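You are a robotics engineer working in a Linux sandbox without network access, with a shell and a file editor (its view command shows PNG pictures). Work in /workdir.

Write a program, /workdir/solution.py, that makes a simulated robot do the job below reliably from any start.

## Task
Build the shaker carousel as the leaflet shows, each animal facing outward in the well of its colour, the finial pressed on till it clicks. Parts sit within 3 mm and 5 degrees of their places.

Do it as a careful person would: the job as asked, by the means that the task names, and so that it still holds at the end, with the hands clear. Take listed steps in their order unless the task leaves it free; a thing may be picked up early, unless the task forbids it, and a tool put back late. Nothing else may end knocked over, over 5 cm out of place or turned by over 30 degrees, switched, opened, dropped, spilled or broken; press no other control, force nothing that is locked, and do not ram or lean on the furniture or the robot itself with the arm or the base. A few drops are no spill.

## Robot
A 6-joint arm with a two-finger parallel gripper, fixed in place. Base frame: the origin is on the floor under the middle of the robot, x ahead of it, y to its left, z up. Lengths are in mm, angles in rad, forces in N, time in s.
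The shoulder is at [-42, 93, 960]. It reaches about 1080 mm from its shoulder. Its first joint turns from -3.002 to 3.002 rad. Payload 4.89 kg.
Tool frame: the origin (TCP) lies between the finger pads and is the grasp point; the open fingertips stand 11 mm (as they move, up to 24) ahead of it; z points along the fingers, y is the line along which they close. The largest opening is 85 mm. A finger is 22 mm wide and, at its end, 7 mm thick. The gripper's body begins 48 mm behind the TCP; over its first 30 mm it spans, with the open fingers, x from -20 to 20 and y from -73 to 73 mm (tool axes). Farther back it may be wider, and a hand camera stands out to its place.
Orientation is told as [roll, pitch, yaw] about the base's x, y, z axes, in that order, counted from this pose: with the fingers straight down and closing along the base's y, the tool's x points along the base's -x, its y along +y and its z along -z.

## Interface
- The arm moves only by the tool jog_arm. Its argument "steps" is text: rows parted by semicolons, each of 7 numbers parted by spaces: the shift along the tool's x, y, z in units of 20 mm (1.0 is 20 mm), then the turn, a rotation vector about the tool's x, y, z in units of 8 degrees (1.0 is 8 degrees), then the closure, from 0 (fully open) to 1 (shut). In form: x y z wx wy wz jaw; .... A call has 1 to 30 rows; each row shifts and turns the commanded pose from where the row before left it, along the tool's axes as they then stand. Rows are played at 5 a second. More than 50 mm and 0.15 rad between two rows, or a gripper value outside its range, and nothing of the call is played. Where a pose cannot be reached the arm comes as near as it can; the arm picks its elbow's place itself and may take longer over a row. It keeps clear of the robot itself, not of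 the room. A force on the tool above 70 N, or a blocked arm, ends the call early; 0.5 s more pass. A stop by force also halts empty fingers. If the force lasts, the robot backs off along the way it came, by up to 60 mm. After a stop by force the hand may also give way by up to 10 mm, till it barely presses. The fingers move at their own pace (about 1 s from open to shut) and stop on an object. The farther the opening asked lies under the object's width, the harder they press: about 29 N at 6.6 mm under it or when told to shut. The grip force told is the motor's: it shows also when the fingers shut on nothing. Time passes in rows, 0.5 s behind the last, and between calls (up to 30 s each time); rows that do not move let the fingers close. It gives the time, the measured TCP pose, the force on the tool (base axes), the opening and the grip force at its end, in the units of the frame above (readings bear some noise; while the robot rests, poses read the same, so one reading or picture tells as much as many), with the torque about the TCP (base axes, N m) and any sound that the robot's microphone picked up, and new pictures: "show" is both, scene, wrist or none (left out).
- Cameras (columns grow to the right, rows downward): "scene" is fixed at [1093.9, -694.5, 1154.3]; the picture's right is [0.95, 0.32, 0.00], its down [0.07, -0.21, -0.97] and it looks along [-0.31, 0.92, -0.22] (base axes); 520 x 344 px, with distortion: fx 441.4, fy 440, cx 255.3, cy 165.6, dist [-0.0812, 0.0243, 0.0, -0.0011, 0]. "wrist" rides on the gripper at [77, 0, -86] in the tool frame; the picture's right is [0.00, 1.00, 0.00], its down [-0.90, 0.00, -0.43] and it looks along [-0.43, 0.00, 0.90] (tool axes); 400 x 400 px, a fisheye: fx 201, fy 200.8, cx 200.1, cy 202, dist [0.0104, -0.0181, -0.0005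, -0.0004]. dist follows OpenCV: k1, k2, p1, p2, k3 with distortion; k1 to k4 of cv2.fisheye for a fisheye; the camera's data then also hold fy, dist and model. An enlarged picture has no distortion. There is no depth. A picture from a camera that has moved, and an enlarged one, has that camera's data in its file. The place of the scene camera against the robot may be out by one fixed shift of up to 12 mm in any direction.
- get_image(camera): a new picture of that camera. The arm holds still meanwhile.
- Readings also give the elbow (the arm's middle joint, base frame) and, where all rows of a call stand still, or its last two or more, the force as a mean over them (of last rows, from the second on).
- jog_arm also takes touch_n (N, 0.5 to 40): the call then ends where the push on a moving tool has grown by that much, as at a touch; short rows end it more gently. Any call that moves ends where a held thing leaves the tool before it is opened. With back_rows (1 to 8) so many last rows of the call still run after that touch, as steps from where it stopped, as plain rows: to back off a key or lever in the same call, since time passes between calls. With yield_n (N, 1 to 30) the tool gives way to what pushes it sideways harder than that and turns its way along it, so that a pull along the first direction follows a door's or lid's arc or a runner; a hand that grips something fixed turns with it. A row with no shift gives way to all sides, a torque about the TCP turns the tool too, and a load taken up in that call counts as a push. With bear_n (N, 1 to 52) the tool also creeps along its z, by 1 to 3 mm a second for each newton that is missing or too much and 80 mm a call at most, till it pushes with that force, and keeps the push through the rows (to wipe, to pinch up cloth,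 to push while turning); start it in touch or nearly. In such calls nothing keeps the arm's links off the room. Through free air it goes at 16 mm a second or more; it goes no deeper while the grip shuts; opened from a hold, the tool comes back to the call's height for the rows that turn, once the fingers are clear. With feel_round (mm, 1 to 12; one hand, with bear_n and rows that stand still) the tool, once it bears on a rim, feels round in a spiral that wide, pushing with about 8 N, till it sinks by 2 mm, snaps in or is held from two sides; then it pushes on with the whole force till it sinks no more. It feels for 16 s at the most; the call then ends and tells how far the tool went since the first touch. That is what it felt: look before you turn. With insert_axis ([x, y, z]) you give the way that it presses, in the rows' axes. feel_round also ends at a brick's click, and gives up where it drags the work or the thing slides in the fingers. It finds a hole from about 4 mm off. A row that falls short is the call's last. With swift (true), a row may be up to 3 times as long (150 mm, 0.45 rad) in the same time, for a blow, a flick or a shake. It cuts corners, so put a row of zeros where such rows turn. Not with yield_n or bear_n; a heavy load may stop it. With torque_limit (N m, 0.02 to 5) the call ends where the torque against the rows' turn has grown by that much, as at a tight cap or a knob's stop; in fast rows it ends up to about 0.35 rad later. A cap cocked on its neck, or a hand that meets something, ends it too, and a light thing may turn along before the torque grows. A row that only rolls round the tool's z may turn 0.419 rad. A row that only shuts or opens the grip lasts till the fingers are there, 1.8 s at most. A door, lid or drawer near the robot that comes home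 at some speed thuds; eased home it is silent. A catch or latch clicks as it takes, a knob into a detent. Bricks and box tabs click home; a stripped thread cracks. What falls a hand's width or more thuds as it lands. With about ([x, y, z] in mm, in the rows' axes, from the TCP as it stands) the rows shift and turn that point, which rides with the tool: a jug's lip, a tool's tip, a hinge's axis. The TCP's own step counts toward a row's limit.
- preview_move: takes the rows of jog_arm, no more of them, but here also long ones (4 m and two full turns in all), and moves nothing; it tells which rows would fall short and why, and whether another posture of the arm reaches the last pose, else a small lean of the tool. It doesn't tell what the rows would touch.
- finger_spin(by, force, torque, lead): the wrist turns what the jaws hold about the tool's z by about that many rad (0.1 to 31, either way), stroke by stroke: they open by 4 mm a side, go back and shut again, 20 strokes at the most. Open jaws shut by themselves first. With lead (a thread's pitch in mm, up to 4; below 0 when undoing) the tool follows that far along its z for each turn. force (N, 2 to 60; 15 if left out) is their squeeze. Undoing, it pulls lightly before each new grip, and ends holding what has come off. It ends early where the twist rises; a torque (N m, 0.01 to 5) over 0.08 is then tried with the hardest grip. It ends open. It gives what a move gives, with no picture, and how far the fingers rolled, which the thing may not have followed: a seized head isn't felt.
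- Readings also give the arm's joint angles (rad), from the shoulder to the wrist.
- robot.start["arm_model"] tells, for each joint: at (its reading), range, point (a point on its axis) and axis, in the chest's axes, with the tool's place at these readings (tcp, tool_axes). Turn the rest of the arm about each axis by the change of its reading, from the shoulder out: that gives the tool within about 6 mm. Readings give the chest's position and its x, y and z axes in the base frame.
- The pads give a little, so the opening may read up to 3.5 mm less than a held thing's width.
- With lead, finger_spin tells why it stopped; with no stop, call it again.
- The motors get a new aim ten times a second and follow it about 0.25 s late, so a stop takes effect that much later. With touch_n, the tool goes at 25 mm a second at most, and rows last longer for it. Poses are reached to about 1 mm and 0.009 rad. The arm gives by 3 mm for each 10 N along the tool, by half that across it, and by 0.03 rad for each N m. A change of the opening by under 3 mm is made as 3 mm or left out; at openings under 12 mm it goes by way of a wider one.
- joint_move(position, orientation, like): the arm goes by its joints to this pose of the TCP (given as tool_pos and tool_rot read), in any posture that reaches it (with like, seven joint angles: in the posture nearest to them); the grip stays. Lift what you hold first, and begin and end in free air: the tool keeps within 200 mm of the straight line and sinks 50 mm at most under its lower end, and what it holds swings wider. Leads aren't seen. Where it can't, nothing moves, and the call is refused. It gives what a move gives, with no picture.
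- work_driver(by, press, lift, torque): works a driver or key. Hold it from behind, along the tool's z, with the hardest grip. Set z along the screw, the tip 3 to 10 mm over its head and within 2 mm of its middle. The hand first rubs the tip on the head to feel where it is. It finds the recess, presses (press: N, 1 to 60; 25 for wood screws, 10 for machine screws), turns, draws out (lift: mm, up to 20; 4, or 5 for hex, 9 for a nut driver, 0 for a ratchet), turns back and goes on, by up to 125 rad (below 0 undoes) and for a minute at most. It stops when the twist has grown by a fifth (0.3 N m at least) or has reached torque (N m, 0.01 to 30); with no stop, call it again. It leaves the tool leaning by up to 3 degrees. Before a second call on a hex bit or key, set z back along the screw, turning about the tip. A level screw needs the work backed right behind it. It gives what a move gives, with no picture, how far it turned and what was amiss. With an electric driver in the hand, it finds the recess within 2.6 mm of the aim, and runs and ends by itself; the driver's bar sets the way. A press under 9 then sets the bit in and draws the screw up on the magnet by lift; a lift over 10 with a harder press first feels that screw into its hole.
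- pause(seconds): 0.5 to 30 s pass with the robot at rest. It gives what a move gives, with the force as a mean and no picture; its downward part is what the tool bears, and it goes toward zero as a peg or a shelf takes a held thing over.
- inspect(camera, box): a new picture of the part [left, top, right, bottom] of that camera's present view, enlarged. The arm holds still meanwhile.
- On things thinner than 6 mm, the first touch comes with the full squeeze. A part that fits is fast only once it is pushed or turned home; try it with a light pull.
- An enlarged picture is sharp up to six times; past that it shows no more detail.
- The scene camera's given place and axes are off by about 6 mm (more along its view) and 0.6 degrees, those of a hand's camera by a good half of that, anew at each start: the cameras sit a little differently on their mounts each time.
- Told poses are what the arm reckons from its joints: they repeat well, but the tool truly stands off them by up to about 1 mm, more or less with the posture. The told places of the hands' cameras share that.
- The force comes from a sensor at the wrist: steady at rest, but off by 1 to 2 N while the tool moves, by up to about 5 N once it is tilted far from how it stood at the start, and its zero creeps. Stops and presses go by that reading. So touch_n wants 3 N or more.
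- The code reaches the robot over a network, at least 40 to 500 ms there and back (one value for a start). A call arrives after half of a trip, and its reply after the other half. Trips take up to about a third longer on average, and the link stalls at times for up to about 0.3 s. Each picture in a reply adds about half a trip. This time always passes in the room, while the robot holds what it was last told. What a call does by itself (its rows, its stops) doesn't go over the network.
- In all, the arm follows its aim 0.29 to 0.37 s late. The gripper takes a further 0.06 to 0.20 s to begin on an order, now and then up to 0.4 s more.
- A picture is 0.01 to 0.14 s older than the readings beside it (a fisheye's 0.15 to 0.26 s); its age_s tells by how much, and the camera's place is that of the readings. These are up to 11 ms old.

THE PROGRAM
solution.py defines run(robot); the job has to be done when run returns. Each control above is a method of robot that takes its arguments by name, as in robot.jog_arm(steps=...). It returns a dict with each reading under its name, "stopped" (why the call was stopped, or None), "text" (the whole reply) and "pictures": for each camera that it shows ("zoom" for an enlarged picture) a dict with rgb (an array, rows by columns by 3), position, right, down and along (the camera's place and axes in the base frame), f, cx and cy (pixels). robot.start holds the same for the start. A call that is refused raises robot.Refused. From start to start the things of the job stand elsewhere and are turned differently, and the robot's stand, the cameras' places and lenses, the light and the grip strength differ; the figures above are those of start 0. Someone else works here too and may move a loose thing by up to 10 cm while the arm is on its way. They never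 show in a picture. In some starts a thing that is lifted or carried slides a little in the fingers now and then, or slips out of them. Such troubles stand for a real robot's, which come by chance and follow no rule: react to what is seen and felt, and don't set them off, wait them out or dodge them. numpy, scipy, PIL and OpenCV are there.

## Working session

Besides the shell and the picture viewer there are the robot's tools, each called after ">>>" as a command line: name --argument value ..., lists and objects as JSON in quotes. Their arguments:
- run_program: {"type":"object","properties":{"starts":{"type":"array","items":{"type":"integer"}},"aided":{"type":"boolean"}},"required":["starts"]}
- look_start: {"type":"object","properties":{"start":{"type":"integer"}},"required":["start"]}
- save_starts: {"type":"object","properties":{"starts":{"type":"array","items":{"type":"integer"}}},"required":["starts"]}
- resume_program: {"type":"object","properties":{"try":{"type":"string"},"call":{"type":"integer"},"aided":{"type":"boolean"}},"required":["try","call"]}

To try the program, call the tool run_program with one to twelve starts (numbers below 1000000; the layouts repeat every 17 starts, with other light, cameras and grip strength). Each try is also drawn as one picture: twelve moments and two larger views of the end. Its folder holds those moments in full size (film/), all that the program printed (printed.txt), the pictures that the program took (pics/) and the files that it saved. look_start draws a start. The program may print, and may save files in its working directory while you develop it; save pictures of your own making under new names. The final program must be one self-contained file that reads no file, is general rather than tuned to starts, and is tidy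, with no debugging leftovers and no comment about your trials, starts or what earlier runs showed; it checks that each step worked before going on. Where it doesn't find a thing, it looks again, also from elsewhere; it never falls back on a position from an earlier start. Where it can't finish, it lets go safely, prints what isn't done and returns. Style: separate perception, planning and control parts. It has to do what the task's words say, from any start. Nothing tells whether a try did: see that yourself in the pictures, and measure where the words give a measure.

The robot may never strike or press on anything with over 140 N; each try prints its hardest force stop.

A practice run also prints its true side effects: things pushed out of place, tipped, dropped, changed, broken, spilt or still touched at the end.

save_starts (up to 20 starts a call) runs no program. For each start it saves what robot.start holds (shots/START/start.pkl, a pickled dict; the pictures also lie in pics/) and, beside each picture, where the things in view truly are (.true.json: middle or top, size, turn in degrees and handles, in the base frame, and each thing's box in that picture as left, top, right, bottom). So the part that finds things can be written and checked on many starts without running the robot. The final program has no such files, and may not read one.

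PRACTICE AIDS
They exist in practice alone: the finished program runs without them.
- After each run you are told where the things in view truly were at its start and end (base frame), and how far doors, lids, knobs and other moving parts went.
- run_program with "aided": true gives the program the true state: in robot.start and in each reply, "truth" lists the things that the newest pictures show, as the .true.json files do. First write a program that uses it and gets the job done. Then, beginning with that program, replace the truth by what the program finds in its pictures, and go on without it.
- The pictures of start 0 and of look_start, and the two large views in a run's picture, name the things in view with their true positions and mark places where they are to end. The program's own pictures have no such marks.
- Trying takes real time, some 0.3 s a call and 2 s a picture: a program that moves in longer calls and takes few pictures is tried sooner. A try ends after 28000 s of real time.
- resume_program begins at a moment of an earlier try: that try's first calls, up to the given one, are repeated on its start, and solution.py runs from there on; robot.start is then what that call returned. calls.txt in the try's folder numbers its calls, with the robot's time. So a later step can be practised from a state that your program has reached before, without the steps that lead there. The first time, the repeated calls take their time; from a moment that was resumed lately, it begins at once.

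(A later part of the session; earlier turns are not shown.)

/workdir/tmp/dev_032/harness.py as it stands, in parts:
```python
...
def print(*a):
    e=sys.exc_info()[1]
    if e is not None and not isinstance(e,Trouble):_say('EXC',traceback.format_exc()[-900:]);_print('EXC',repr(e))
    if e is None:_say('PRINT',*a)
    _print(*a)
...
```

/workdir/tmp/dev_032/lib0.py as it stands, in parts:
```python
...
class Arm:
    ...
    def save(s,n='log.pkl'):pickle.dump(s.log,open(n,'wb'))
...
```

>>> run_program --starts '[301,302,303,304,305,306,307,308,309,310,311,312]' --aided false

```text
start 301: the program ran to its end; ended at 871 s after 443 calls; force stops 0; side effects: none; picture: runs/034_start301/film.png
truly, at the start (base frame, mm): carousel foot middle [540.0, 601.0, 778.0], turned -31.0 degrees; brass bearing middle [288.0, 807.0, 745.0], turned -163.0 degrees; large tray middle [461.0, 907.0, 754.0], turned -44.0 degrees; hen shaker middle [715.0, 213.0, 771.0], turned -66.0 degrees; pig shaker middle [627.0, 444.0, 761.0], turned 167.0 degrees; fox shaker middle [767.0, 351.0, 778.0], turned -45.0 degrees; rabbit shaker middle [758.0, 272.0, 776.0], turned 110.0 degrees; bear shaker middle [842.0, 324.0, 775.0], turned 152.0 degrees; owl shaker middle [635.0, 306.0, 774.0], turned -82.0 degrees; cat shaker middle [667.0, 374.0, 778.0], turned -87.0 degrees; thick column middle [658.0, 708.0, 796.0], turned 35.0 degrees; small tray middle [832.0, 558.0, 754.0], turned -49.0 degrees; hen shaker middle [823.0, 209.0, 771.0], turned -8.0 degrees; owl shaker middle [924.0, 229.0, 774.0], turned -25.0 degrees; dog shaker middle [450.0, 465.0, 778.0], turned 88.0 degrees; bear shaker middle [732.0, 472.0, 775.0], turned 2.0 degrees
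truly, at the end (base frame, mm): carousel foot middle [540.0, 601.0, 778.0], turned -31.0 degrees; large tray middle [540.0, 601.0, 784.0], turned -67.0 degrees; hen shaker middle [462.0, 567.0, 807.0], turned -67.0 degrees; pig shaker middle [518.0, 518.0, 797.0], turned -16.0 degrees; fox shaker middle [590.0, 532.0, 814.0], turned 37.0 degrees; bear shaker middle [597.0, 665.0, 811.0], turned 139.0 degrees; owl shaker middle [525.0, 685.0, 810.0], turned -170.0 degrees; cat shaker middle [466.0, 641.0, 814.0], turned -119.0 degrees; thick column middle [540.0, 601.0, 854.0], turned 36.0 degrees; small tray middle [540.0, 601.0, 878.0], turned -66.0 degrees; hen shaker middle [492.0, 580.0, 901.0], turned -67.0 degrees; owl shaker middle [562.0, 552.0, 904.0], turned 24.0 degrees; dog shaker middle [587.0, 622.0, 908.0], turned 115.0 degrees; bear shaker middle [518.0, 651.0, 905.0], turned -157.0 degrees; thin column middle [540.0, 601.0, 946.0], turned -103.0 degrees; striped roof middle [540.0, 601.0, 973.0], turned -111.0 degrees
The carousel is built and the finial has clicked.

start 302: the program ran to its end; ended at 951 s after 474 calls; force stops 0; side effects: none; picture: runs/034_start302/film.png
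truly, at the start (base frame, mm): carousel foot middle [747.0, 198.0, 778.0], turned 175.0 degrees; brass bearing middle [698.0, 674.0, 745.0], turned 10.0 degrees; large tray middle [814.0, 453.0, 754.0], turned -90.0 degrees; hen shaker middle [919.0, 247.0, 771.0], turned -133.0 degrees; pig shaker middle [687.0, -195.0, 761.0], turned 41.0 degrees; fox shaker middle [572.0, -147.0, 778.0], turned -169.0 degrees; rabbit shaker middle [738.0, 26.0, 776.0], turned -152.0 degrees; bear shaker middle [563.0, -42.0, 775.0], turned -129.0 degrees; owl shaker middle [903.0, -138.0, 774.0], turned 154.0 degrees; cat shaker middle [657.0, -325.0, 778.0], turned 13.0 degrees; thick column middle [563.0, 188.0, 796.0], turned 10.0 degrees; small tray middle [890.0, -8.0, 754.0], turned -92.0 degrees; hen shaker middle [804.0, -131.0, 771.0], turned 107.0 degrees; owl shaker middle [607.0, 45.0, 774.0], turned -80.0 degrees; dog shaker middle [558.0, -320.0, 778.0], turned -66.0 degrees; bear shaker middle [680.0, -90.0, 775.0], turned -159.0 degrees
truly, at the end (base frame, mm): carousel foot middle [746.0, 197.0, 778.0], turned 175.0 degrees; large tray middle [746.0, 197.0, 784.0], turned -109.0 degrees; hen shaker middle [666.0, 225.0, 807.0], turned -109.0 degrees; pig shaker middle [674.0, 152.0, 797.0], turned -58.0 degrees; fox shaker middle [737.0, 113.0, 814.0], turned -6.0 degrees; rabbit shaker middle [806.0, 137.0, 812.0], turned 48.0 degrees; bear shaker middle [831.0, 207.0, 811.0], turned 97.0 degrees; owl shaker middle [791.0, 271.0, 810.0], turned 148.0 degrees; cat shaker middle [718.0, 278.0, 814.0], turned -161.0 degrees; thick column middle [746.0, 198.0, 854.0], turned 14.0 degrees; small tray middle [747.0, 198.0, 878.0], turned -109.0 degrees; hen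 shaker middle [698.0, 215.0, 901.0], turned -109.0 degrees; owl shaker middle [729.0, 147.0, 904.0], turned -19.0 degrees; dog shaker middle [796.0, 180.0, 908.0], turned 71.0 degrees; bear shaker middle [764.0, 248.0, 905.0], turned 161.0 degrees; thin column middle [746.0, 198.0, 946.0], turned -87.0 degrees
The carousel is built and the finial has clicked.

start 303: the program ran to its end; ended at 1139 s after 484 calls; force stops 0; side effects: none; picture: runs/034_start303/film.png
truly, at the start (base frame, mm): carousel foot middle [471.0, 492.0, 778.0], turned 97.0 degrees; brass bearing middle [98.0, 796.0, 745.0], turned 24.0 degrees; large tray middle [291.0, 892.0, 754.0], turned -44.0 degrees; hen shaker middle [672.0, 610.0, 771.0], turned -108.0 degrees; pig shaker middle [873.0, 271.0, 761.0], turned 141.0 degrees; fox shaker middle [759.0, 188.0, 778.0], turned -93.0 degrees; rabbit shaker middle [555.0, 245.0, 776.0], turned 161.0 degrees; bear shaker middle [860.0, 150.0, 775.0], turned -21.0 degrees; owl shaker middle [714.0, 330.0, 774.0], turned 94.0 degrees; cat shaker middle [798.0, 116.0, 778.0], turned -117.0 degrees; thick column middle [295.0, 651.0, 796.0], turned 46.0 degrees; small tray middle [785.0, 452.0, 754.0], turned -50.0 degrees; hen shaker middle [580.0, 353.0, 771.0], turned -137.0 degrees; owl shaker middle [643.0, 401.0, 774.0], turned 90.0 degrees; dog shaker middle [644.0, 274.0, 778.0], turned 94.0 degrees; bear shaker middle [697.0, 235.0, 775.0], turned 28.0 degrees
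truly, at the end (base frame, mm): carousel foot middle [471.0, 492.0, 778.0], turned 97.0 degrees; large tray middle [471.0, 492.0, 784.0], turned -68.0 degrees; hen shaker middle [393.0, 460.0, 807.0], turned -68.0 degrees; pig shaker middle [447.0, 410.0, 797.0], turned -17.0 degrees; fox shaker middle [519.0, 422.0, 814.0], turned 35.0 degrees; rabbit shaker middle [555.0, 486.0, 812.0], turned 84.0 degrees; bear shaker middle [529.0, 555.0, 811.0], turned 138.0 degrees; owl shaker middle [458.0, 574.0, 810.0], turned -171.0 degrees; cat shaker middle [397.0, 533.0, 814.0], turned -120.0 degrees; thick column middle [471.0, 492.0, 854.0], turned 23.0 degrees; small tray middle [472.0, 492.0, 878.0], turned -68.0 degrees; hen shaker middle [423.0, 471.0, 901.0], turned -68.0 degrees; owl shaker middle [492.0, 442.0, 904.0], turned 22.0 degrees; dog shaker middle [520.0, 511.0, 908.0], turned 112.0 degrees; bear shaker middle [452.0, 541.0, 905.0], turned -158.0 degrees; thin column middle [472.0, 491.0, 946.0], turned -65.0 degrees
Setback: the blue rabbit is no longer where it was.
The carousel is built and the finial has clicked.

start 304: the program ran to its end; ended at 1028 s after 527 calls; force stops 0; side effects: none; picture: runs/034_start304/film.png
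truly, at the start (base frame, mm): carousel foot middle [540.0, 639.0, 778.0], turned -40.0 degrees; brass bearing middle [352.0, 608.0, 745.0], turned -172.0 degrees; large tray middle [366.0, 904.0, 754.0], turned -122.0 degrees; hen shaker middle [759.0, 180.0, 771.0], turned -139.0 degrees; pig shaker middle [541.0, 422.0, 761.0], turned 153.0 degrees; fox shaker middle [840.0, 277.0, 778.0], turned 36.0 degrees; rabbit shaker middle [686.0, 447.0, 776.0], turned 100.0 degrees; bear shaker middle [942.0, 303.0, 775.0], turned 136.0 degrees; owl shaker middle [725.0, 253.0, 774.0], turned -61.0 degrees; cat shaker middle [635.0, 264.0, 778.0], turned -138.0 degrees; thick column middle [321.0, 685.0, 796.0], turned 55.0 degrees; small tray middle [781.0, 612.0, 754.0], turned -45.0 degrees; hen shaker middle [669.0, 329.0, 771.0], turned 44.0 degrees; owl shaker middle [629.0, 407.0, 774.0], turned -37.0 degrees; dog shaker middle [582.0, 482.0, 778.0], turned -41.0 degrees; bear shaker middle [694.0, 737.0, 775.0], turned 8.0 degrees
truly, at the end (base frame, mm): carousel foot middle [540.0, 639.0, 778.0], turned -40.0 degrees; large tray middle [540.0, 639.0, 784.0], turned -135.0 degrees; hen shaker middle [481.0, 700.0, 807.0], turned -135.0 degrees; pig shaker middle [455.0, 630.0, 797.0], turned -83.0 degrees; fox shaker middle [495.0, 569.0, 814.0], turned -32.0 degrees; rabbit shaker middle [567.0, 560.0, 812.0], turned 17.0 degrees; bear shaker middle [620.0, 611.0, 811.0], turned 71.0 degrees; owl shaker middle [612.0, 684.0, 810.0], turned 122.0 degrees; cat shaker middle [551.0, 723.0, 814.0], turned 172.0 degrees; thick column middle [540.0, 639.0, 854.0], turned 32.0 degrees; small tray middle [540.0, 639.0, 878.0], turned -135.0 degrees; hen shaker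 middle [502.0, 677.0, 901.0], turned -135.0 degrees; owl shaker middle [502.0, 602.0, 904.0], turned -44.0 degrees; dog shaker middle [577.0, 603.0, 908.0], turned 46.0 degrees; bear shaker middle [577.0, 677.0, 905.0], turned 135.0 degrees; thin column middle [540.0, 639.0, 946.0], turned -58.0 degrees
Setback: the fingers did not close on the large tray.
The carousel is built and the finial has clicked.

start 305: the program ran to its end; ended at 993 s after 456 calls; force stops 0; side effects: none; picture: runs/034_start305/film.png
truly, at the start (base frame, mm): carousel foot middle [566.0, 404.0, 778.0], turned -48.0 degrees; brass bearing middle [434.0, 486.0, 745.0], turned -97.0 degrees; large tray middle [511.0, 684.0, 754.0], turned -41.0 degrees; hen shaker middle [443.0, 317.0, 771.0], turned 180.0 degrees; pig shaker middle [896.0, 19.0, 761.0], turned 162.0 degrees; fox shaker middle [812.0, 87.0, 778.0], turned 50.0 degrees; rabbit shaker middle [755.0, 227.0, 776.0], turned -25.0 degrees; bear shaker middle [867.0, 124.0, 775.0], turned 47.0 degrees; owl shaker middle [692.0, 583.0, 774.0], turned -180.0 degrees; cat shaker middle [650.0, 169.0, 778.0], turned 169.0 degrees; thick column middle [356.0, 432.0, 796.0], turned 115.0 degrees; small tray middle [845.0, 383.0, 754.0], turned -40.0 degrees; hen shaker middle [754.0, 36.0, 771.0], turned 37.0 degrees; owl shaker middle [584.0, 219.0, 774.0], turned 107.0 degrees; dog shaker middle [689.0, 314.0, 778.0], turned 142.0 degrees; bear shaker middle [752.0, 142.0, 775.0], turned -36.0 degrees
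truly, at the end (base frame, mm): carousel foot middle [565.0, 404.0, 778.0], turned -49.0 degrees; large tray middle [566.0, 404.0, 784.0], turned -66.0 degrees; hen shaker middle [488.0, 370.0, 807.0], turned -66.0 degrees; pig shaker middle [543.0, 321.0, 797.0], turned -15.0 degrees; fox shaker middle [616.0, 335.0, 814.0], turned 36.0 degrees; rabbit shaker middle [650.0, 401.0, 812.0], turned 88.0 degrees; bear shaker middle [621.0, 468.0, 811.0], turned 140.0 degrees; owl shaker middle [550.0, 488.0, 810.0], turned -169.0 degrees; cat shaker middle [491.0, 443.0, 814.0], turned -118.0 degrees; thick column middle [565.0, 404.0, 854.0], turned 93.0 degrees; small tray middle [565.0, 404.0, 878.0], turned -67.0 degrees; hen shaker middle [516.0, 383.0, 901.0], turned -67.0 degrees; owl shaker middle [586.0, 356.0, 904.0], turned 24.0 degrees; dog shaker middle [613.0, 424.0, 908.0], turned 113.0 degrees; bear shaker middle [544.0, 453.0, 905.0], turned -157.0 degrees; thin column middle [565.0, 404.0, 946.0], turned -61.0 degrees
The carousel is built and the finial has clicked.

start 306: the program ran to its end; ended at 1044 s after 480 calls; force stops 0; side effects: none; picture: runs/034_start306/film.png
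truly, at the start (base frame, mm): carousel foot middle [564.0, 636.0, 778.0], turned 134.0 degrees; brass bearing middle [353.0, 660.0, 745.0], turned -72.0 degrees; large tray middle [435.0, 831.0, 754.0], turned -45.0 degrees; hen shaker middle [651.0, 393.0, 771.0], turned -58.0 degrees; pig shaker middle [783.0, 450.0, 761.0], turned 55.0 degrees; fox shaker middle [769.0, 320.0, 778.0], turned 100.0 degrees; rabbit shaker middle [835.0, 206.0, 776.0], turned -57.0 degrees; bear shaker middle [650.0, 300.0, 775.0], turned 111.0 degrees; owl shaker middle [821.0, 366.0, 774.0], turned 113.0 degrees; cat shaker middle [485.0, 450.0, 778.0], turned -21.0 degrees; thick column middle [161.0, 805.0, 796.0], turned -113.0 degrees; small tray middle [842.0, 612.0, 754.0], turned -40.0 degrees; hen shaker middle [878.0, 411.0, 771.0], turned 88.0 degrees; owl shaker middle [746.0, 185.0, 774.0], turned 101.0 degrees; dog shaker middle [718.0, 280.0, 778.0], turned -52.0 degrees; bear shaker middle [823.0, 117.0, 775.0], turned 165.0 degrees
truly, at the end (base frame, mm): carousel foot middle [563.0, 636.0, 778.0], turned 134.0 degrees; large tray middle [563.0, 636.0, 784.0], turned -67.0 degrees; hen shaker middle [485.0, 603.0, 807.0], turned -67.0 degrees; pig shaker middle [540.0, 554.0, 797.0], turned -15.0 degrees; fox shaker middle [613.0, 567.0, 814.0], turned 36.0 degrees; rabbit shaker middle [647.0, 632.0, 812.0], turned 87.0 degrees; bear shaker middle [620.0, 700.0, 811.0], turned 139.0 degrees; owl shaker middle [548.0, 719.0, 810.0], turned -169.0 degrees; cat shaker middle [488.0, 675.0, 814.0], turned -118.0 degrees; thick column middle [563.0, 636.0, 854.0], turned -135.0 degrees; small tray middle [564.0, 636.0, 878.0], turned -67.0 degrees; hen shaker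 middle [515.0, 615.0, 901.0], turned -67.0 degrees; owl shaker middle [585.0, 587.0, 904.0], turned 23.0 degrees; dog shaker middle [611.0, 656.0, 908.0], turned 114.0 degrees; bear shaker middle [542.0, 684.0, 905.0], turned -156.0 degrees; thin column middle [563.0, 635.0, 946.0], turned -73.0 degrees
Setback: the fingers did not close on the brown bear.
The carousel is built and the finial has clicked.

start 307: the program ran to its end; ended at 951 s after 453 calls; force stops 0; side effects: none; picture: runs/034_start307/film.png
truly, at the start (base frame, mm): carousel foot middle [570.0, 595.0, 778.0], turned -45.0 degrees; brass bearing middle [489.0, 466.0, 745.0], turned -50.0 degrees; large tray middle [407.0, 884.0, 754.0], turned 97.0 degrees; hen shaker middle [852.0, 310.0, 771.0], turned -98.0 degrees; pig shaker middle [712.0, 421.0, 761.0], turned 59.0 degrees; fox shaker middle [895.0, 182.0, 778.0], turned -163.0 degrees; rabbit shaker middle [683.0, 321.0, 776.0], turned 95.0 degrees; bear shaker middle [740.0, 243.0, 775.0], turned -116.0 degrees; owl shaker middle [651.0, 484.0, 774.0], turned 134.0 degrees; cat shaker middle [604.0, 362.0, 778.0], turned 63.0 degrees; thick column middle [340.0, 652.0, 796.0], turned -92.0 degrees; small tray middle [830.0, 571.0, 754.0], turned -52.0 degrees; hen shaker middle [831.0, 212.0, 771.0], turned 18.0 degrees; owl shaker middle [802.0, 418.0, 774.0], turned 138.0 degrees; dog shaker middle [643.0, 259.0, 778.0], turned 96.0 degrees; bear shaker middle [756.0, 339.0, 775.0], turned 124.0 degrees
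truly, at the end (base frame, mm): carousel foot middle [566.0, 595.0, 778.0], turned -45.0 degrees; large tray middle [566.0, 595.0, 784.0], turned 86.0 degrees; hen shaker middle [652.0, 589.0, 807.0], turned 86.0 degrees; fox shaker middle [553.0, 679.0, 814.0], turned -172.0 degrees; rabbit shaker middle [494.0, 638.0, 812.0], turned -121.0 degrees; bear shaker middle [487.0, 564.0, 811.0], turned -68.0 degrees; owl shaker middle [541.0, 513.0, 810.0], turned -16.0 degrees; cat shaker middle [614.0, 524.0, 814.0], turned 33.0 degrees; thick column middle [566.0, 595.0, 854.0], turned -118.0 degrees; small tray middle [566.0, 595.0, 878.0], turned 86.0 degrees; hen shaker middle [619.0, 591.0, 901.0], turned 86.0 degrees; owl shaker middle [570.0, 648.0, 904.0], turned 176.0 degrees; dog shaker middle [514.0, 599.0, 908.0], turned -94.0 degrees; bear shaker middle [562.0, 541.0, 905.0], turned -4.0 degrees; thin column middle [566.0, 595.0, 946.0], turned -51.0 degrees; striped roof middle [567.0, 595.0, 973.0], turned 176.0 degrees
The carousel is built and the finial has clicked.

start 308: the program ran to its end; ended at 1064 s after 447 calls; force stops 0; side effects: none; picture: runs/034_start308/film.png
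truly, at the start (base frame, mm): carousel foot middle [505.0, 554.0, 778.0], turned -51.0 degrees; brass bearing middle [303.0, 664.0, 745.0], turned 160.0 degrees; large tray middle [394.0, 806.0, 754.0], turned -46.0 degrees; hen shaker middle [542.0, 272.0, 771.0], turned -128.0 degrees; pig shaker middle [636.0, 273.0, 761.0], turned -9.0 degrees; fox shaker middle [750.0, 374.0, 778.0], turned 51.0 degrees; rabbit shaker middle [611.0, 353.0, 776.0], turned 132.0 degrees; bear shaker middle [648.0, 467.0, 775.0], turned 68.0 degrees; owl shaker middle [421.0, 431.0, 774.0], turned -158.0 degrees; cat shaker middle [764.0, 159.0, 778.0], turned -134.0 degrees; thick column middle [278.0, 578.0, 796.0], turned -89.0 degrees; small tray middle [781.0, 541.0, 754.0], turned -45.0 degrees; hen shaker middle [886.0, 163.0, 771.0], turned 94.0 degrees; owl shaker middle [712.0, 304.0, 774.0], turned 100.0 degrees; dog shaker middle [821.0, 267.0, 778.0], turned -37.0 degrees; bear shaker middle [721.0, 430.0, 775.0], turned 54.0 degrees
truly, at the end (base frame, mm): carousel foot middle [505.0, 554.0, 778.0], turned -51.0 degrees; large tray middle [505.0, 554.0, 784.0], turned -69.0 degrees; hen shaker middle [426.0, 523.0, 807.0], turned -69.0 degrees; pig shaker middle [480.0, 473.0, 797.0], turned -17.0 degrees; fox shaker middle [553.0, 485.0, 814.0], turned 35.0 degrees; rabbit shaker middle [589.0, 547.0, 812.0], turned 86.0 degrees; bear shaker middle [563.0, 616.0, 811.0], turned 137.0 degrees; owl shaker middle [493.0, 639.0, 810.0], turned -171.0 degrees; cat shaker middle [431.0, 597.0, 814.0], turned -121.0 degrees; thick column middle [505.0, 554.0, 854.0], turned -113.0 degrees; small tray middle [505.0, 555.0, 878.0], turned -69.0 degrees; hen shaker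 middle [456.0, 536.0, 901.0], turned -69.0 degrees; owl shaker middle [525.0, 505.0, 904.0], turned 21.0 degrees; dog shaker middle [554.0, 574.0, 908.0], turned 112.0 degrees; bear shaker middle [486.0, 604.0, 905.0], turned -159.0 degrees; thin column middle [505.0, 554.0, 946.0], turned -93.0 degrees
The carousel is built and the finial has clicked.

start 309: the program ran to its end; ended at 927 s after 453 calls; force stops 0; side effects: none; picture: runs/034_start309/film.png
truly, at the start (base frame, mm): carousel foot middle [364.0, 619.0, 778.0], turned -52.0 degrees; brass bearing middle [443.0, 814.0, 745.0], turned 57.0 degrees; large tray middle [249.0, 862.0, 754.0], turned -51.0 degrees; hen shaker middle [439.0, 381.0, 771.0], turned 111.0 degrees; pig shaker middle [787.0, 403.0, 761.0], turned -153.0 degrees; fox shaker middle [644.0, 259.0, 778.0], turned 116.0 degrees; rabbit shaker middle [261.0, 510.0, 776.0], turned -24.0 degrees; bear shaker middle [371.0, 418.0, 775.0], turned -156.0 degrees; owl shaker middle [468.0, 494.0, 774.0], turned 34.0 degrees; cat shaker middle [589.0, 461.0, 778.0], turned -81.0 degrees; thick column middle [-21.0, 903.0, 796.0], turned -42.0 degrees; small tray middle [653.0, 586.0, 754.0], turned -50.0 degrees; hen shaker middle [627.0, 159.0, 771.0], turned -124.0 degrees; owl shaker middle [517.0, 411.0, 774.0], turned 18.0 degrees; dog shaker middle [769.0, 310.0, 778.0], turned -10.0 degrees; bear shaker middle [565.0, 207.0, 775.0], turned -39.0 degrees
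truly, at the end (base frame, mm): carousel foot middle [363.0, 618.0, 778.0], turned -52.0 degrees; large tray middle [363.0, 618.0, 784.0], turned -71.0 degrees; hen shaker middle [283.0, 591.0, 807.0], turned -72.0 degrees; pig shaker middle [333.0, 538.0, 797.0], turned -20.0 degrees; fox shaker middle [407.0, 546.0, 814.0], turned 32.0 degrees; rabbit shaker middle [447.0, 607.0, 812.0], turned 80.0 degrees; bear shaker middle [424.0, 677.0, 811.0], turned 134.0 degrees; owl shaker middle [354.0, 703.0, 810.0], turned -175.0 degrees; cat shaker middle [292.0, 664.0, 814.0], turned -123.0 degrees; thick column middle [363.0, 618.0, 854.0], turned -68.0 degrees; small tray middle [363.0, 619.0, 878.0], turned -72.0 degrees; hen shaker middle [313.0, 603.0, 901.0], turned -72.0 degrees; owl shaker middle [379.0, 568.0, 904.0], turned 18.0 degrees; dog shaker middle [413.0, 635.0, 908.0], turned 108.0 degrees; bear shaker middle [346.0, 670.0, 905.0], turned -162.0 degrees; thin column middle [363.0, 619.0, 946.0], turned -38.0 degrees
The carousel is built and the finial has clicked.

start 310: the program ran to its end; ended at 1048 s after 490 calls; force stops 0; side effects: none; picture: runs/034_start310/film.png
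truly, at the start (base frame, mm): carousel foot middle [415.0, 566.0, 778.0], turned 178.0 degrees; brass bearing middle [28.0, 890.0, 745.0], turned 22.0 degrees; large tray middle [322.0, 920.0, 754.0], turned 43.0 degrees; hen shaker middle [555.0, 460.0, 771.0], turned 142.0 degrees; pig shaker middle [797.0, 340.0, 761.0], turned -79.0 degrees; fox shaker middle [822.0, 427.0, 778.0], turned -51.0 degrees; rabbit shaker middle [532.0, 729.0, 776.0], turned -30.0 degrees; bear shaker middle [712.0, 393.0, 775.0], turned 78.0 degrees; owl shaker middle [621.0, 370.0, 774.0], turned -139.0 degrees; cat shaker middle [615.0, 503.0, 778.0], turned 40.0 degrees; thick column middle [251.0, 718.0, 796.0], turned 154.0 degrees; small tray middle [733.0, 614.0, 754.0], turned -51.0 degrees; hen shaker middle [680.0, 309.0, 771.0], turned -121.0 degrees; owl shaker middle [491.0, 844.0, 774.0], turned -15.0 degrees; dog shaker middle [603.0, 266.0, 778.0], turned 2.0 degrees; bear shaker middle [581.0, 664.0, 775.0], turned 98.0 degrees
truly, at the end (base frame, mm): carousel foot middle [415.0, 566.0, 778.0], turned 178.0 degrees; large tray middle [415.0, 567.0, 784.0], turned 22.0 degrees; hen shaker middle [447.0, 489.0, 807.0], turned 22.0 degrees; pig shaker middle [497.0, 543.0, 797.0], turned 74.0 degrees; fox shaker middle [484.0, 616.0, 814.0], turned 126.0 degrees; rabbit shaker middle [421.0, 651.0, 812.0], turned 177.0 degrees; bear shaker middle [352.0, 623.0, 811.0], turned -132.0 degrees; owl shaker middle [331.0, 552.0, 810.0], turned -80.0 degrees; cat shaker middle [375.0, 493.0, 814.0], turned -29.0 degrees; thick column middle [415.0, 566.0, 854.0], turned 131.0 degrees; small tray middle [415.0, 566.0, 878.0], turned 23.0 degrees; hen shaker middle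 [436.0, 517.0, 901.0], turned 23.0 degrees; owl shaker middle [465.0, 587.0, 904.0], turned 113.0 degrees; dog shaker middle [395.0, 614.0, 908.0], turned -158.0 degrees; bear shaker middle [367.0, 546.0, 905.0], turned -67.0 degrees; thin column middle [415.0, 566.0, 946.0], turned -53.0 degrees
Setback: the fingers did not close on the purple owl.
The carousel is built and the finial has clicked.

start 311: the program ran to its end; ended at 1451 s after 644 calls; force stops 0; side effects: none; picture: runs/034_start311/film.png
truly, at the start (base frame, mm): carousel foot middle [456.0, 607.0, 778.0], turned -45.0 degrees; brass bearing middle [246.0, 590.0, 745.0], turned -91.0 degrees; large tray middle [363.0, 903.0, 754.0], turned -113.0 degrees; hen shaker middle [317.0, 513.0, 771.0], turned 84.0 degrees; pig shaker middle [765.0, 455.0, 761.0], turned 42.0 degrees; fox shaker middle [651.0, 343.0, 778.0], turned 8.0 degrees; rabbit shaker middle [865.0, 419.0, 776.0], turned -3.0 degrees; bear shaker middle [836.0, 257.0, 775.0], turned -90.0 degrees; owl shaker middle [714.0, 168.0, 774.0], turned -25.0 degrees; cat shaker middle [536.0, 384.0, 778.0], turned -64.0 degrees; thick column middle [329.0, 676.0, 796.0], turned 168.0 degrees; small tray middle [690.0, 636.0, 754.0], turned -44.0 degrees; hen shaker middle [639.0, 502.0, 771.0], turned 121.0 degrees; owl shaker middle [712.0, 415.0, 774.0], turned -150.0 degrees; dog shaker middle [687.0, 281.0, 778.0], turned -53.0 degrees; bear shaker middle [512.0, 465.0, 775.0], turned -71.0 degrees
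truly, at the end (base frame, mm): carousel foot middle [456.0, 607.0, 778.0], turned -45.0 degrees; large tray middle [456.0, 607.0, 784.0], turned -134.0 degrees; hen shaker middle [396.0, 666.0, 807.0], turned -135.0 degrees; pig shaker middle [373.0, 596.0, 797.0], turned -83.0 degrees; fox shaker middle [412.0, 535.0, 814.0], turned -31.0 degrees; rabbit shaker middle [484.0, 528.0, 812.0], turned 20.0 degrees; bear shaker middle [537.0, 579.0, 811.0], turned 71.0 degrees; owl shaker middle [529.0, 653.0, 810.0], turned 123.0 degrees; cat shaker middle [465.0, 691.0, 814.0], turned 173.0 degrees; thick column middle [456.0, 607.0, 854.0], turned 146.0 degrees; small tray middle [456.0, 607.0, 878.0], turned -134.0 degrees; hen shaker middle [419.0, 644.0, 901.0], turned -134.0 degrees; owl shaker middle [420.0, 568.0, 904.0], turned -44.0 degrees; dog shaker middle [494.0, 572.0, 908.0], turned 47.0 degrees; bear shaker middle [493.0, 645.0, 905.0], turned 136.0 degrees; thin column middle [456.0, 608.0, 946.0], turned -86.0 degrees
Setback: the blue rabbit is no longer where it was.
Setback: the blue rabbit does not sit right.
Setback: the pink pig has slipped out of the fingers.
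The carousel is built and the finial has clicked.

start 312: the program ran to its end; ended at 965 s after 490 calls; force stops 0; side effects: none; picture: runs/034_start312/film.png
truly, at the start (base frame, mm): carousel foot middle [516.0, 625.0, 778.0], turned -46.0 degrees; brass bearing middle [294.0, 664.0, 745.0], turned -130.0 degrees; large tray middle [392.0, 891.0, 754.0], turned 52.0 degrees; hen shaker middle [450.0, 474.0, 771.0], turned 67.0 degrees; pig shaker middle [758.0, 368.0, 761.0], turned -40.0 degrees; fox shaker middle [546.0, 320.0, 778.0], turned 114.0 degrees; rabbit shaker middle [576.0, 408.0, 776.0], turned -28.0 degrees; bear shaker middle [792.0, 194.0, 775.0], turned 160.0 degrees; owl shaker middle [734.0, 265.0, 774.0], turned 25.0 degrees; cat shaker middle [869.0, 326.0, 778.0], turned -124.0 degrees; thick column middle [108.0, 877.0, 796.0], turned 151.0 degrees; small tray middle [752.0, 538.0, 754.0], turned -45.0 degrees; hen shaker middle [668.0, 335.0, 771.0], turned 133.0 degrees; owl shaker middle [622.0, 791.0, 774.0], turned -34.0 degrees; dog shaker middle [687.0, 433.0, 778.0], turned 133.0 degrees; bear shaker middle [797.0, 308.0, 775.0], turned -102.0 degrees
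truly, at the end (base frame, mm): carousel foot middle [516.0, 625.0, 778.0], turned -46.0 degrees; large tray middle [516.0, 625.0, 784.0], turned 53.0 degrees; hen shaker middle [583.0, 575.0, 807.0], turned 53.0 degrees; pig shaker middle [599.0, 646.0, 797.0], turned 102.0 degrees; fox shaker middle [552.0, 702.0, 814.0], turned 157.0 degrees; rabbit shaker middle [478.0, 700.0, 812.0], turned -153.0 degrees; bear shaker middle [433.0, 642.0, 811.0], turned -102.0 degrees; owl shaker middle [450.0, 570.0, 810.0], turned -50.0 degrees; cat shaker middle [519.0, 540.0, 814.0], turned 1.0 degrees; thick column middle [516.0, 625.0, 854.0], turned 113.0 degrees; small tray middle [516.0, 625.0, 878.0], turned 53.0 degrees; hen shaker middle [559.0, 594.0, 901.0], turned 53.0 degrees; owl shaker middle [548.0, 669.0, 904.0], turned 142.0 degrees; dog shaker middle [475.0, 656.0, 908.0], turned -127.0 degrees; bear shaker middle [484.0, 583.0, 905.0], turned -37.0 degrees; thin column middle [516.0, 625.0, 946.0], turned -91.0 degrees
The carousel is built and the finial has clicked.
```

```bash
cd /workdir; cp solution.py tmp/solution_034.py; ls runs/034_start311; cat runs/034_start311/printed.txt; ls runs/034_start311/film
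```

```text
calls.txt
film
film.png
pics
printed.txt
solution.py
Setback: the blue rabbit is no longer where it was.
Setback: the blue rabbit does not sit right.
Setback: the pink pig has slipped out of the fingers.
The carousel is built and the finial has clicked.
00_0s.png
01_54s.png
02_105s.png
03_177s.png
04_250s.png
05_352s.png
06_490s.png
07_684s.png
08_894s.png
09_1104s.png
10_1296s.png
11_1451s.png
```

View /workdir/runs/034_start311/film.png

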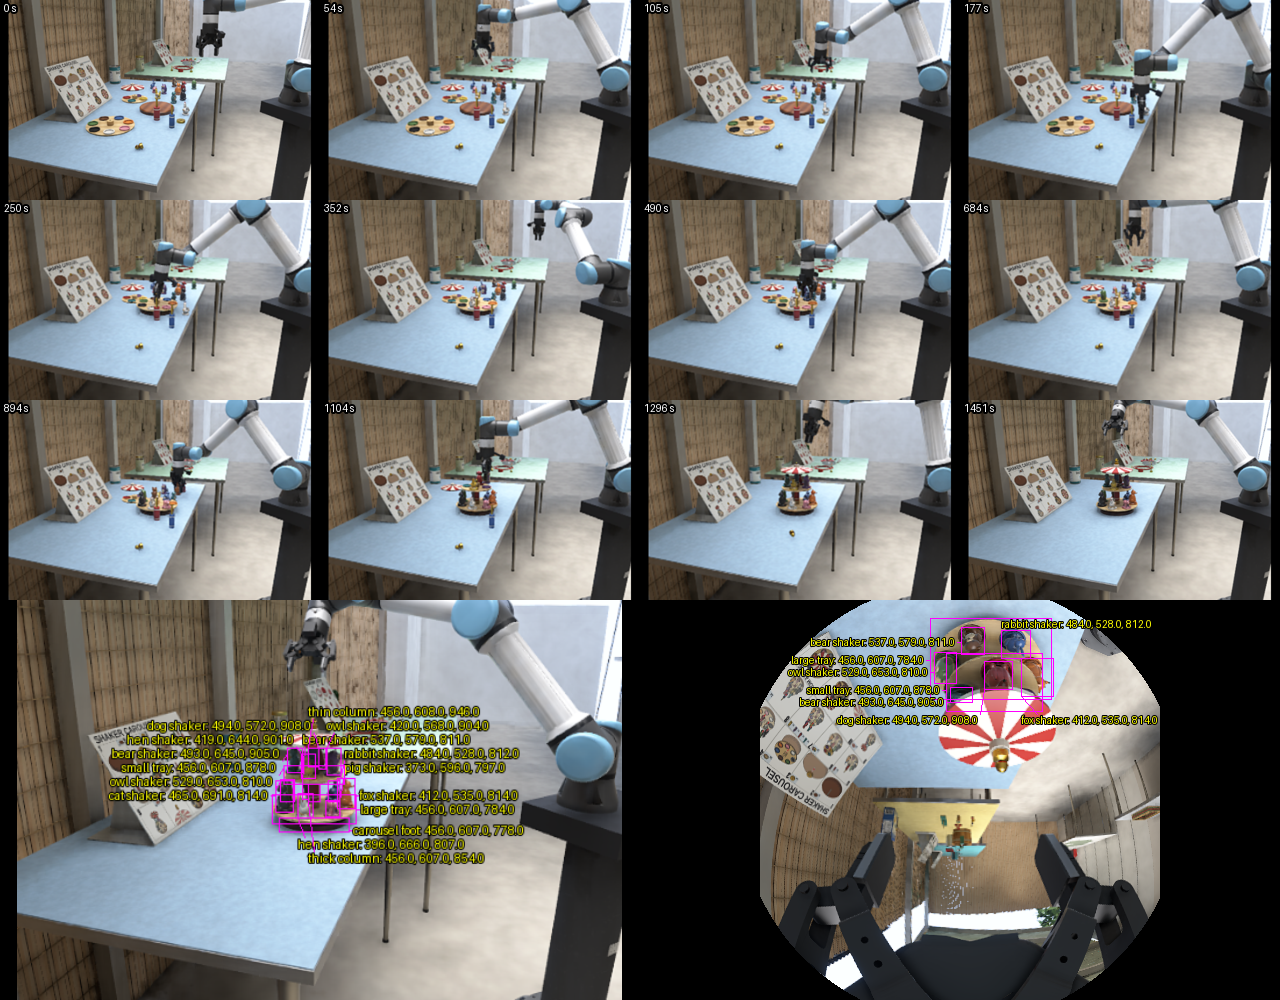

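```bash
cd /workdir; cat > tmp/chk034.py <<'E'
import numpy as np
N=None
# foot xy; large tray (x,y,yaw); 7 lower; small tray; 4 upper
D={
301:((540,601),(540,601,-67),[(462,567,-67),(518,518,-16),(590,532,37),N,(597,665,139),(525,685,-170),(466,641,-119)],(540,601,-66),[(492,580,-67),(562,552,24),(587,622,115),(518,651,-157)]),
302:((746,197),(746,197,-109),[(666,225,-109),(674,152,-58),(737,113,-6),(806,137,48),(831,207,97),(791,271,148),(718,278,-161)],(747,198,-109),[(698,215,-109),(729,147,-19),(796,180,71),(764,248,161)]),
303:((471,492),(471,492,-68),[(393,460,-68),(447,410,-17),(519,422,35),(555,486,84),(529,555,138),(458,574,-171),(397,533,-120)],(472,492,-68),[(423,471,-68),(492,442,22),(520,511,112),(452,541,-158)]),
304:((540,639),(540,639,-135),[(481,700,-135),(455,630,-83),(495,569,-32),(567,560,17),(620,611,71),(612,684,122),(551,723,172)],(540,639,-135),[(502,677,-135),(502,602,-44),(577,603,46),(577,677,135)]),
305:((565,404),(566,404,-66),[(488,370,-66),(543,321,-15),(616,335,36),(650,401,88),(621,468,140),(550,488,-169),(491,443,-118)],(565,404,-67),[(516,383,-67),(586,356,24),(613,424,113),(544,453,-157)]),
306:((563,636),(563,636,-67),[(485,603,-67),(540,554,-15),(613,567,36),(647,632,87),(620,700,139),(548,719,-169),(488,675,-118)],(564,636,-67),[(515,615,-67),(585,587,23),(611,656,114),(542,684,-156)]),
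307:((566,595),(566,595,86),[(652,589,86),N,(553,679,-172),(494,638,-121),(487,564,-68),(541,513,-16),(614,524,33)],(566,595,86),[(619,591,86),(570,648,176),(514,599,-94),(562,541,-4)]),
308:((505,554),(505,554,-69),[(426,523,-69),(480,473,-17),(553,485,35),(589,547,86),(563,616,137),(493,639,-171),(431,597,-121)],(505,555,-69),[(456,536,-69),(525,505,21),(554,574,112),(486,604,-159)]),
309:((363,618),(363,618,-71),[(283,591,-72),(333,538,-20),(407,546,32),(447,607,80),(424,677,134),(354,703,-175),(292,664,-123)],(363,619,-72),[(313,603,-72),(379,568,18),(413,635,108),(346,670,-162)]),
310:((415,566),(415,567,22),[(447,489,22),(497,543,74),(484,616,126),(421,651,177),(352,623,-132),(331,552,-80),(375,493,-29)],(415,566,23),[(436,517,23),(465,587,113),(395,614,-158),(367,546,-67)]),
311:((456,607),(456,607,-134),[(396,666,-135),(373,596,-83),(412,535,-31),(484,528,20),(537,579,71),(529,653,123),(465,691,173)],(456,607,-134),[(419,644,-134),(420,568,-44),(494,572,47),(493,645,136)]),
312:((516,625),(516,625,53),[(583,575,53),(599,646,102),(552,702,157),(478,700,-153),(433,642,-102),(450,570,-50),(519,540,1)],(516,625,53),[(559,594,53),(548,669,142),(475,656,-127),(484,583,-37)]),
}
for s,(f,L,lo,S,up) in D.items():
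    ys,ds=[],[]
    for T,A,r in((L,lo,85),(S,up,53.1)):
        for i,a in enumerate(A):
            if a is None: continue
            e=T[2]+360*i/len(A); ys.append((a[2]-e+180)%360-180)
            b=np.radians(e-90); ds.append(np.hypot(a[0]-T[0]-r*np.cos(b),a[1]-T[1]-r*np.sin(b)))
    print(s,'n',len(ys),'max yaw %.1f'%np.abs(ys).max(),'max off %.1f'%max(ds))
E
python3 tmp/chk034.py; grep -ci "click\|snap" runs/034_start3*/calls.txt; tail -3 runs/034_start301/calls.txt | cut -c1-250
python3 - <<'E'
from PIL import Image
import glob
ims=[Image.open(f'/workdir/runs/034_start{s}/film.png').crop((740,600,1180,900)) for s in range(301,313)]
o=Image.new('RGB',(440*4,300*3))
for i,m in enumerate(ims): o.paste(m,(440*(i%4),300*(i//4)))
o.save('/workdir/tmp/a.png')
E
```

```text
301 n 10 max yaw 1.1 max off 1.6
302 n 11 max yaw 2.7 max off 1.8
303 n 11 max yaw 2.3 max off 2.0
304 n 11 max yaw 2.3 max off 2.0
305 n 11 max yaw 1.0 max off 1.8
306 n 11 max yaw 1.0 max off 2.0
307 n 10 max yaw 1.6 max off 2.0
308 n 11 max yaw 1.1 max off 1.7
309 n 11 max yaw 3.3 max off 1.5
310 n 11 max yaw 1.1 max off 1.8
311 n 11 max yaw 1.6 max off 1.9
312 n 11 max yaw 2.4 max off 1.7
runs/034_start301/calls.txt:0
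runs/034_start302/calls.txt:0
runs/034_start303/calls.txt:0
runs/034_start304/calls.txt:0
runs/034_start305/calls.txt:0
runs/034_start306/calls.txt:0
runs/034_start307/calls.txt:0
runs/034_start308/calls.txt:0
runs/034_start309/calls.txt:0
runs/034_start310/calls.txt:0
runs/034_start311/calls.txt:0
runs/034_start312/calls.txt:0
441 865.5 s inspect
442 868.3 s jog_arm
443 870.6 s jog_arm
```

View /workdir/tmp/a.png

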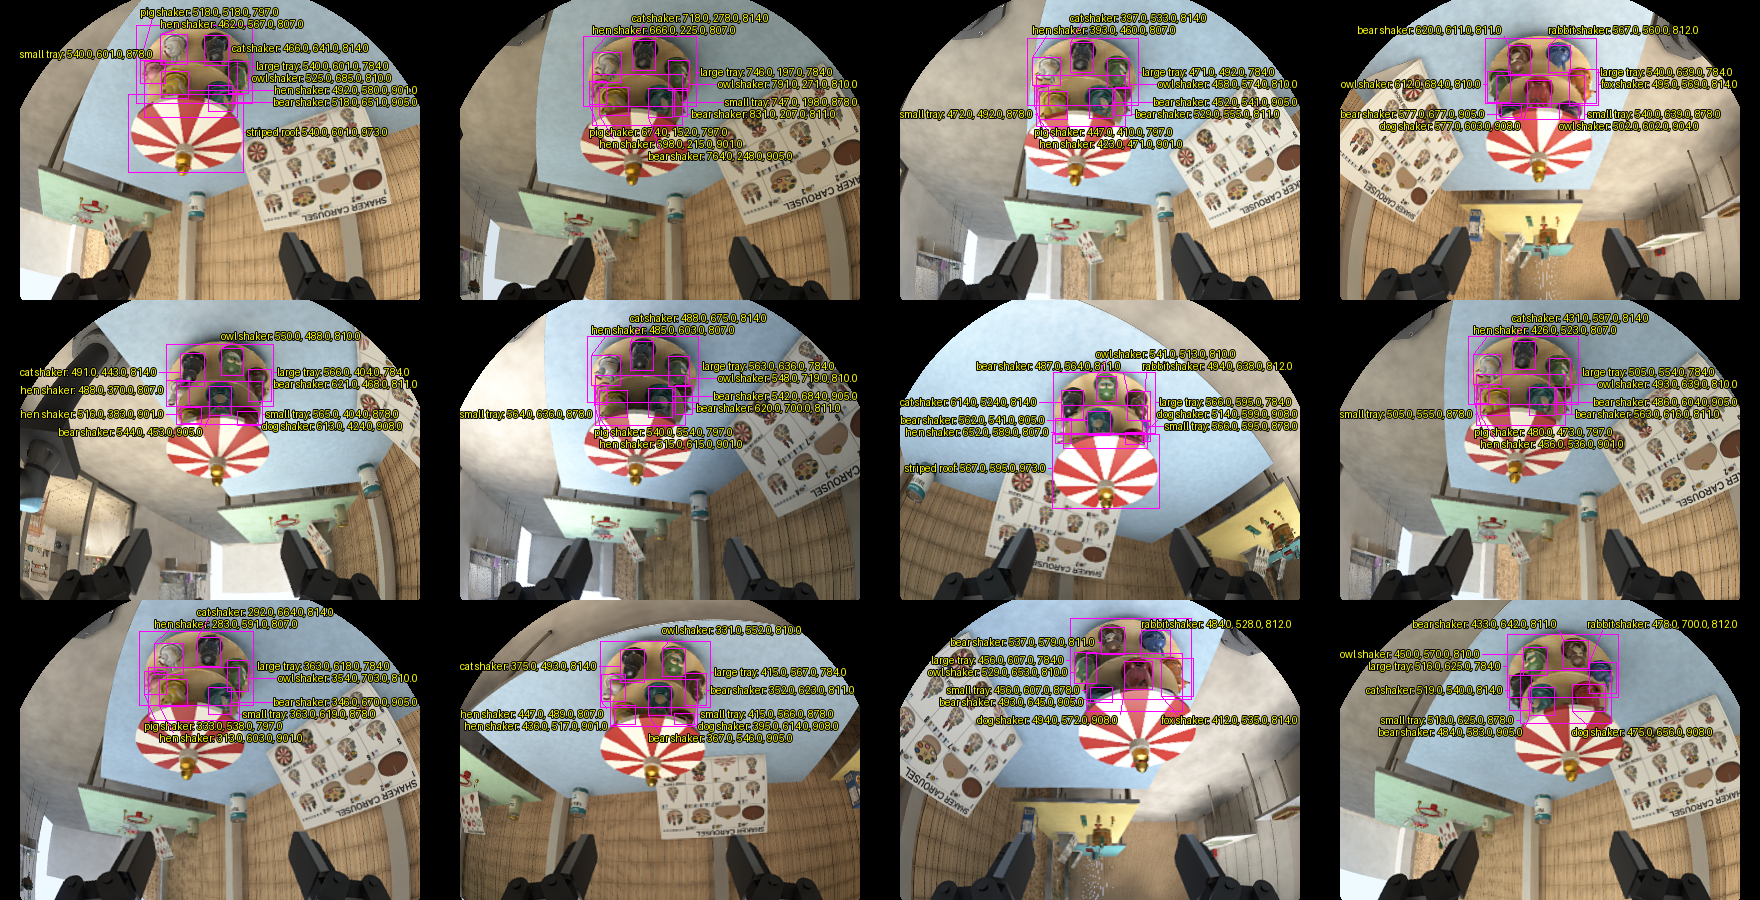

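```bash
cd /workdir; python3 - <<'E'
from PIL import Image
import glob
o=Image.new('RGB',(260*6,260*4))
for r,s in enumerate((301,307)):
    fs=sorted(glob.glob(f'/workdir/runs/034_start{s}/pics/*.png'))[-11:]
    print(s,len(fs),fs[0])
    for i,f in enumerate(fs):
        m=Image.open(f); m.thumbnail((260,260)); o.paste(m,(260*(i%6),260*(2*r+i//6)))
o.save('/workdir/tmp/a.png')
E
```

```text
301 11 /workdir/runs/034_start301/pics/469_zoom.png
307 11 /workdir/runs/034_start307/pics/481_zoom.png
```

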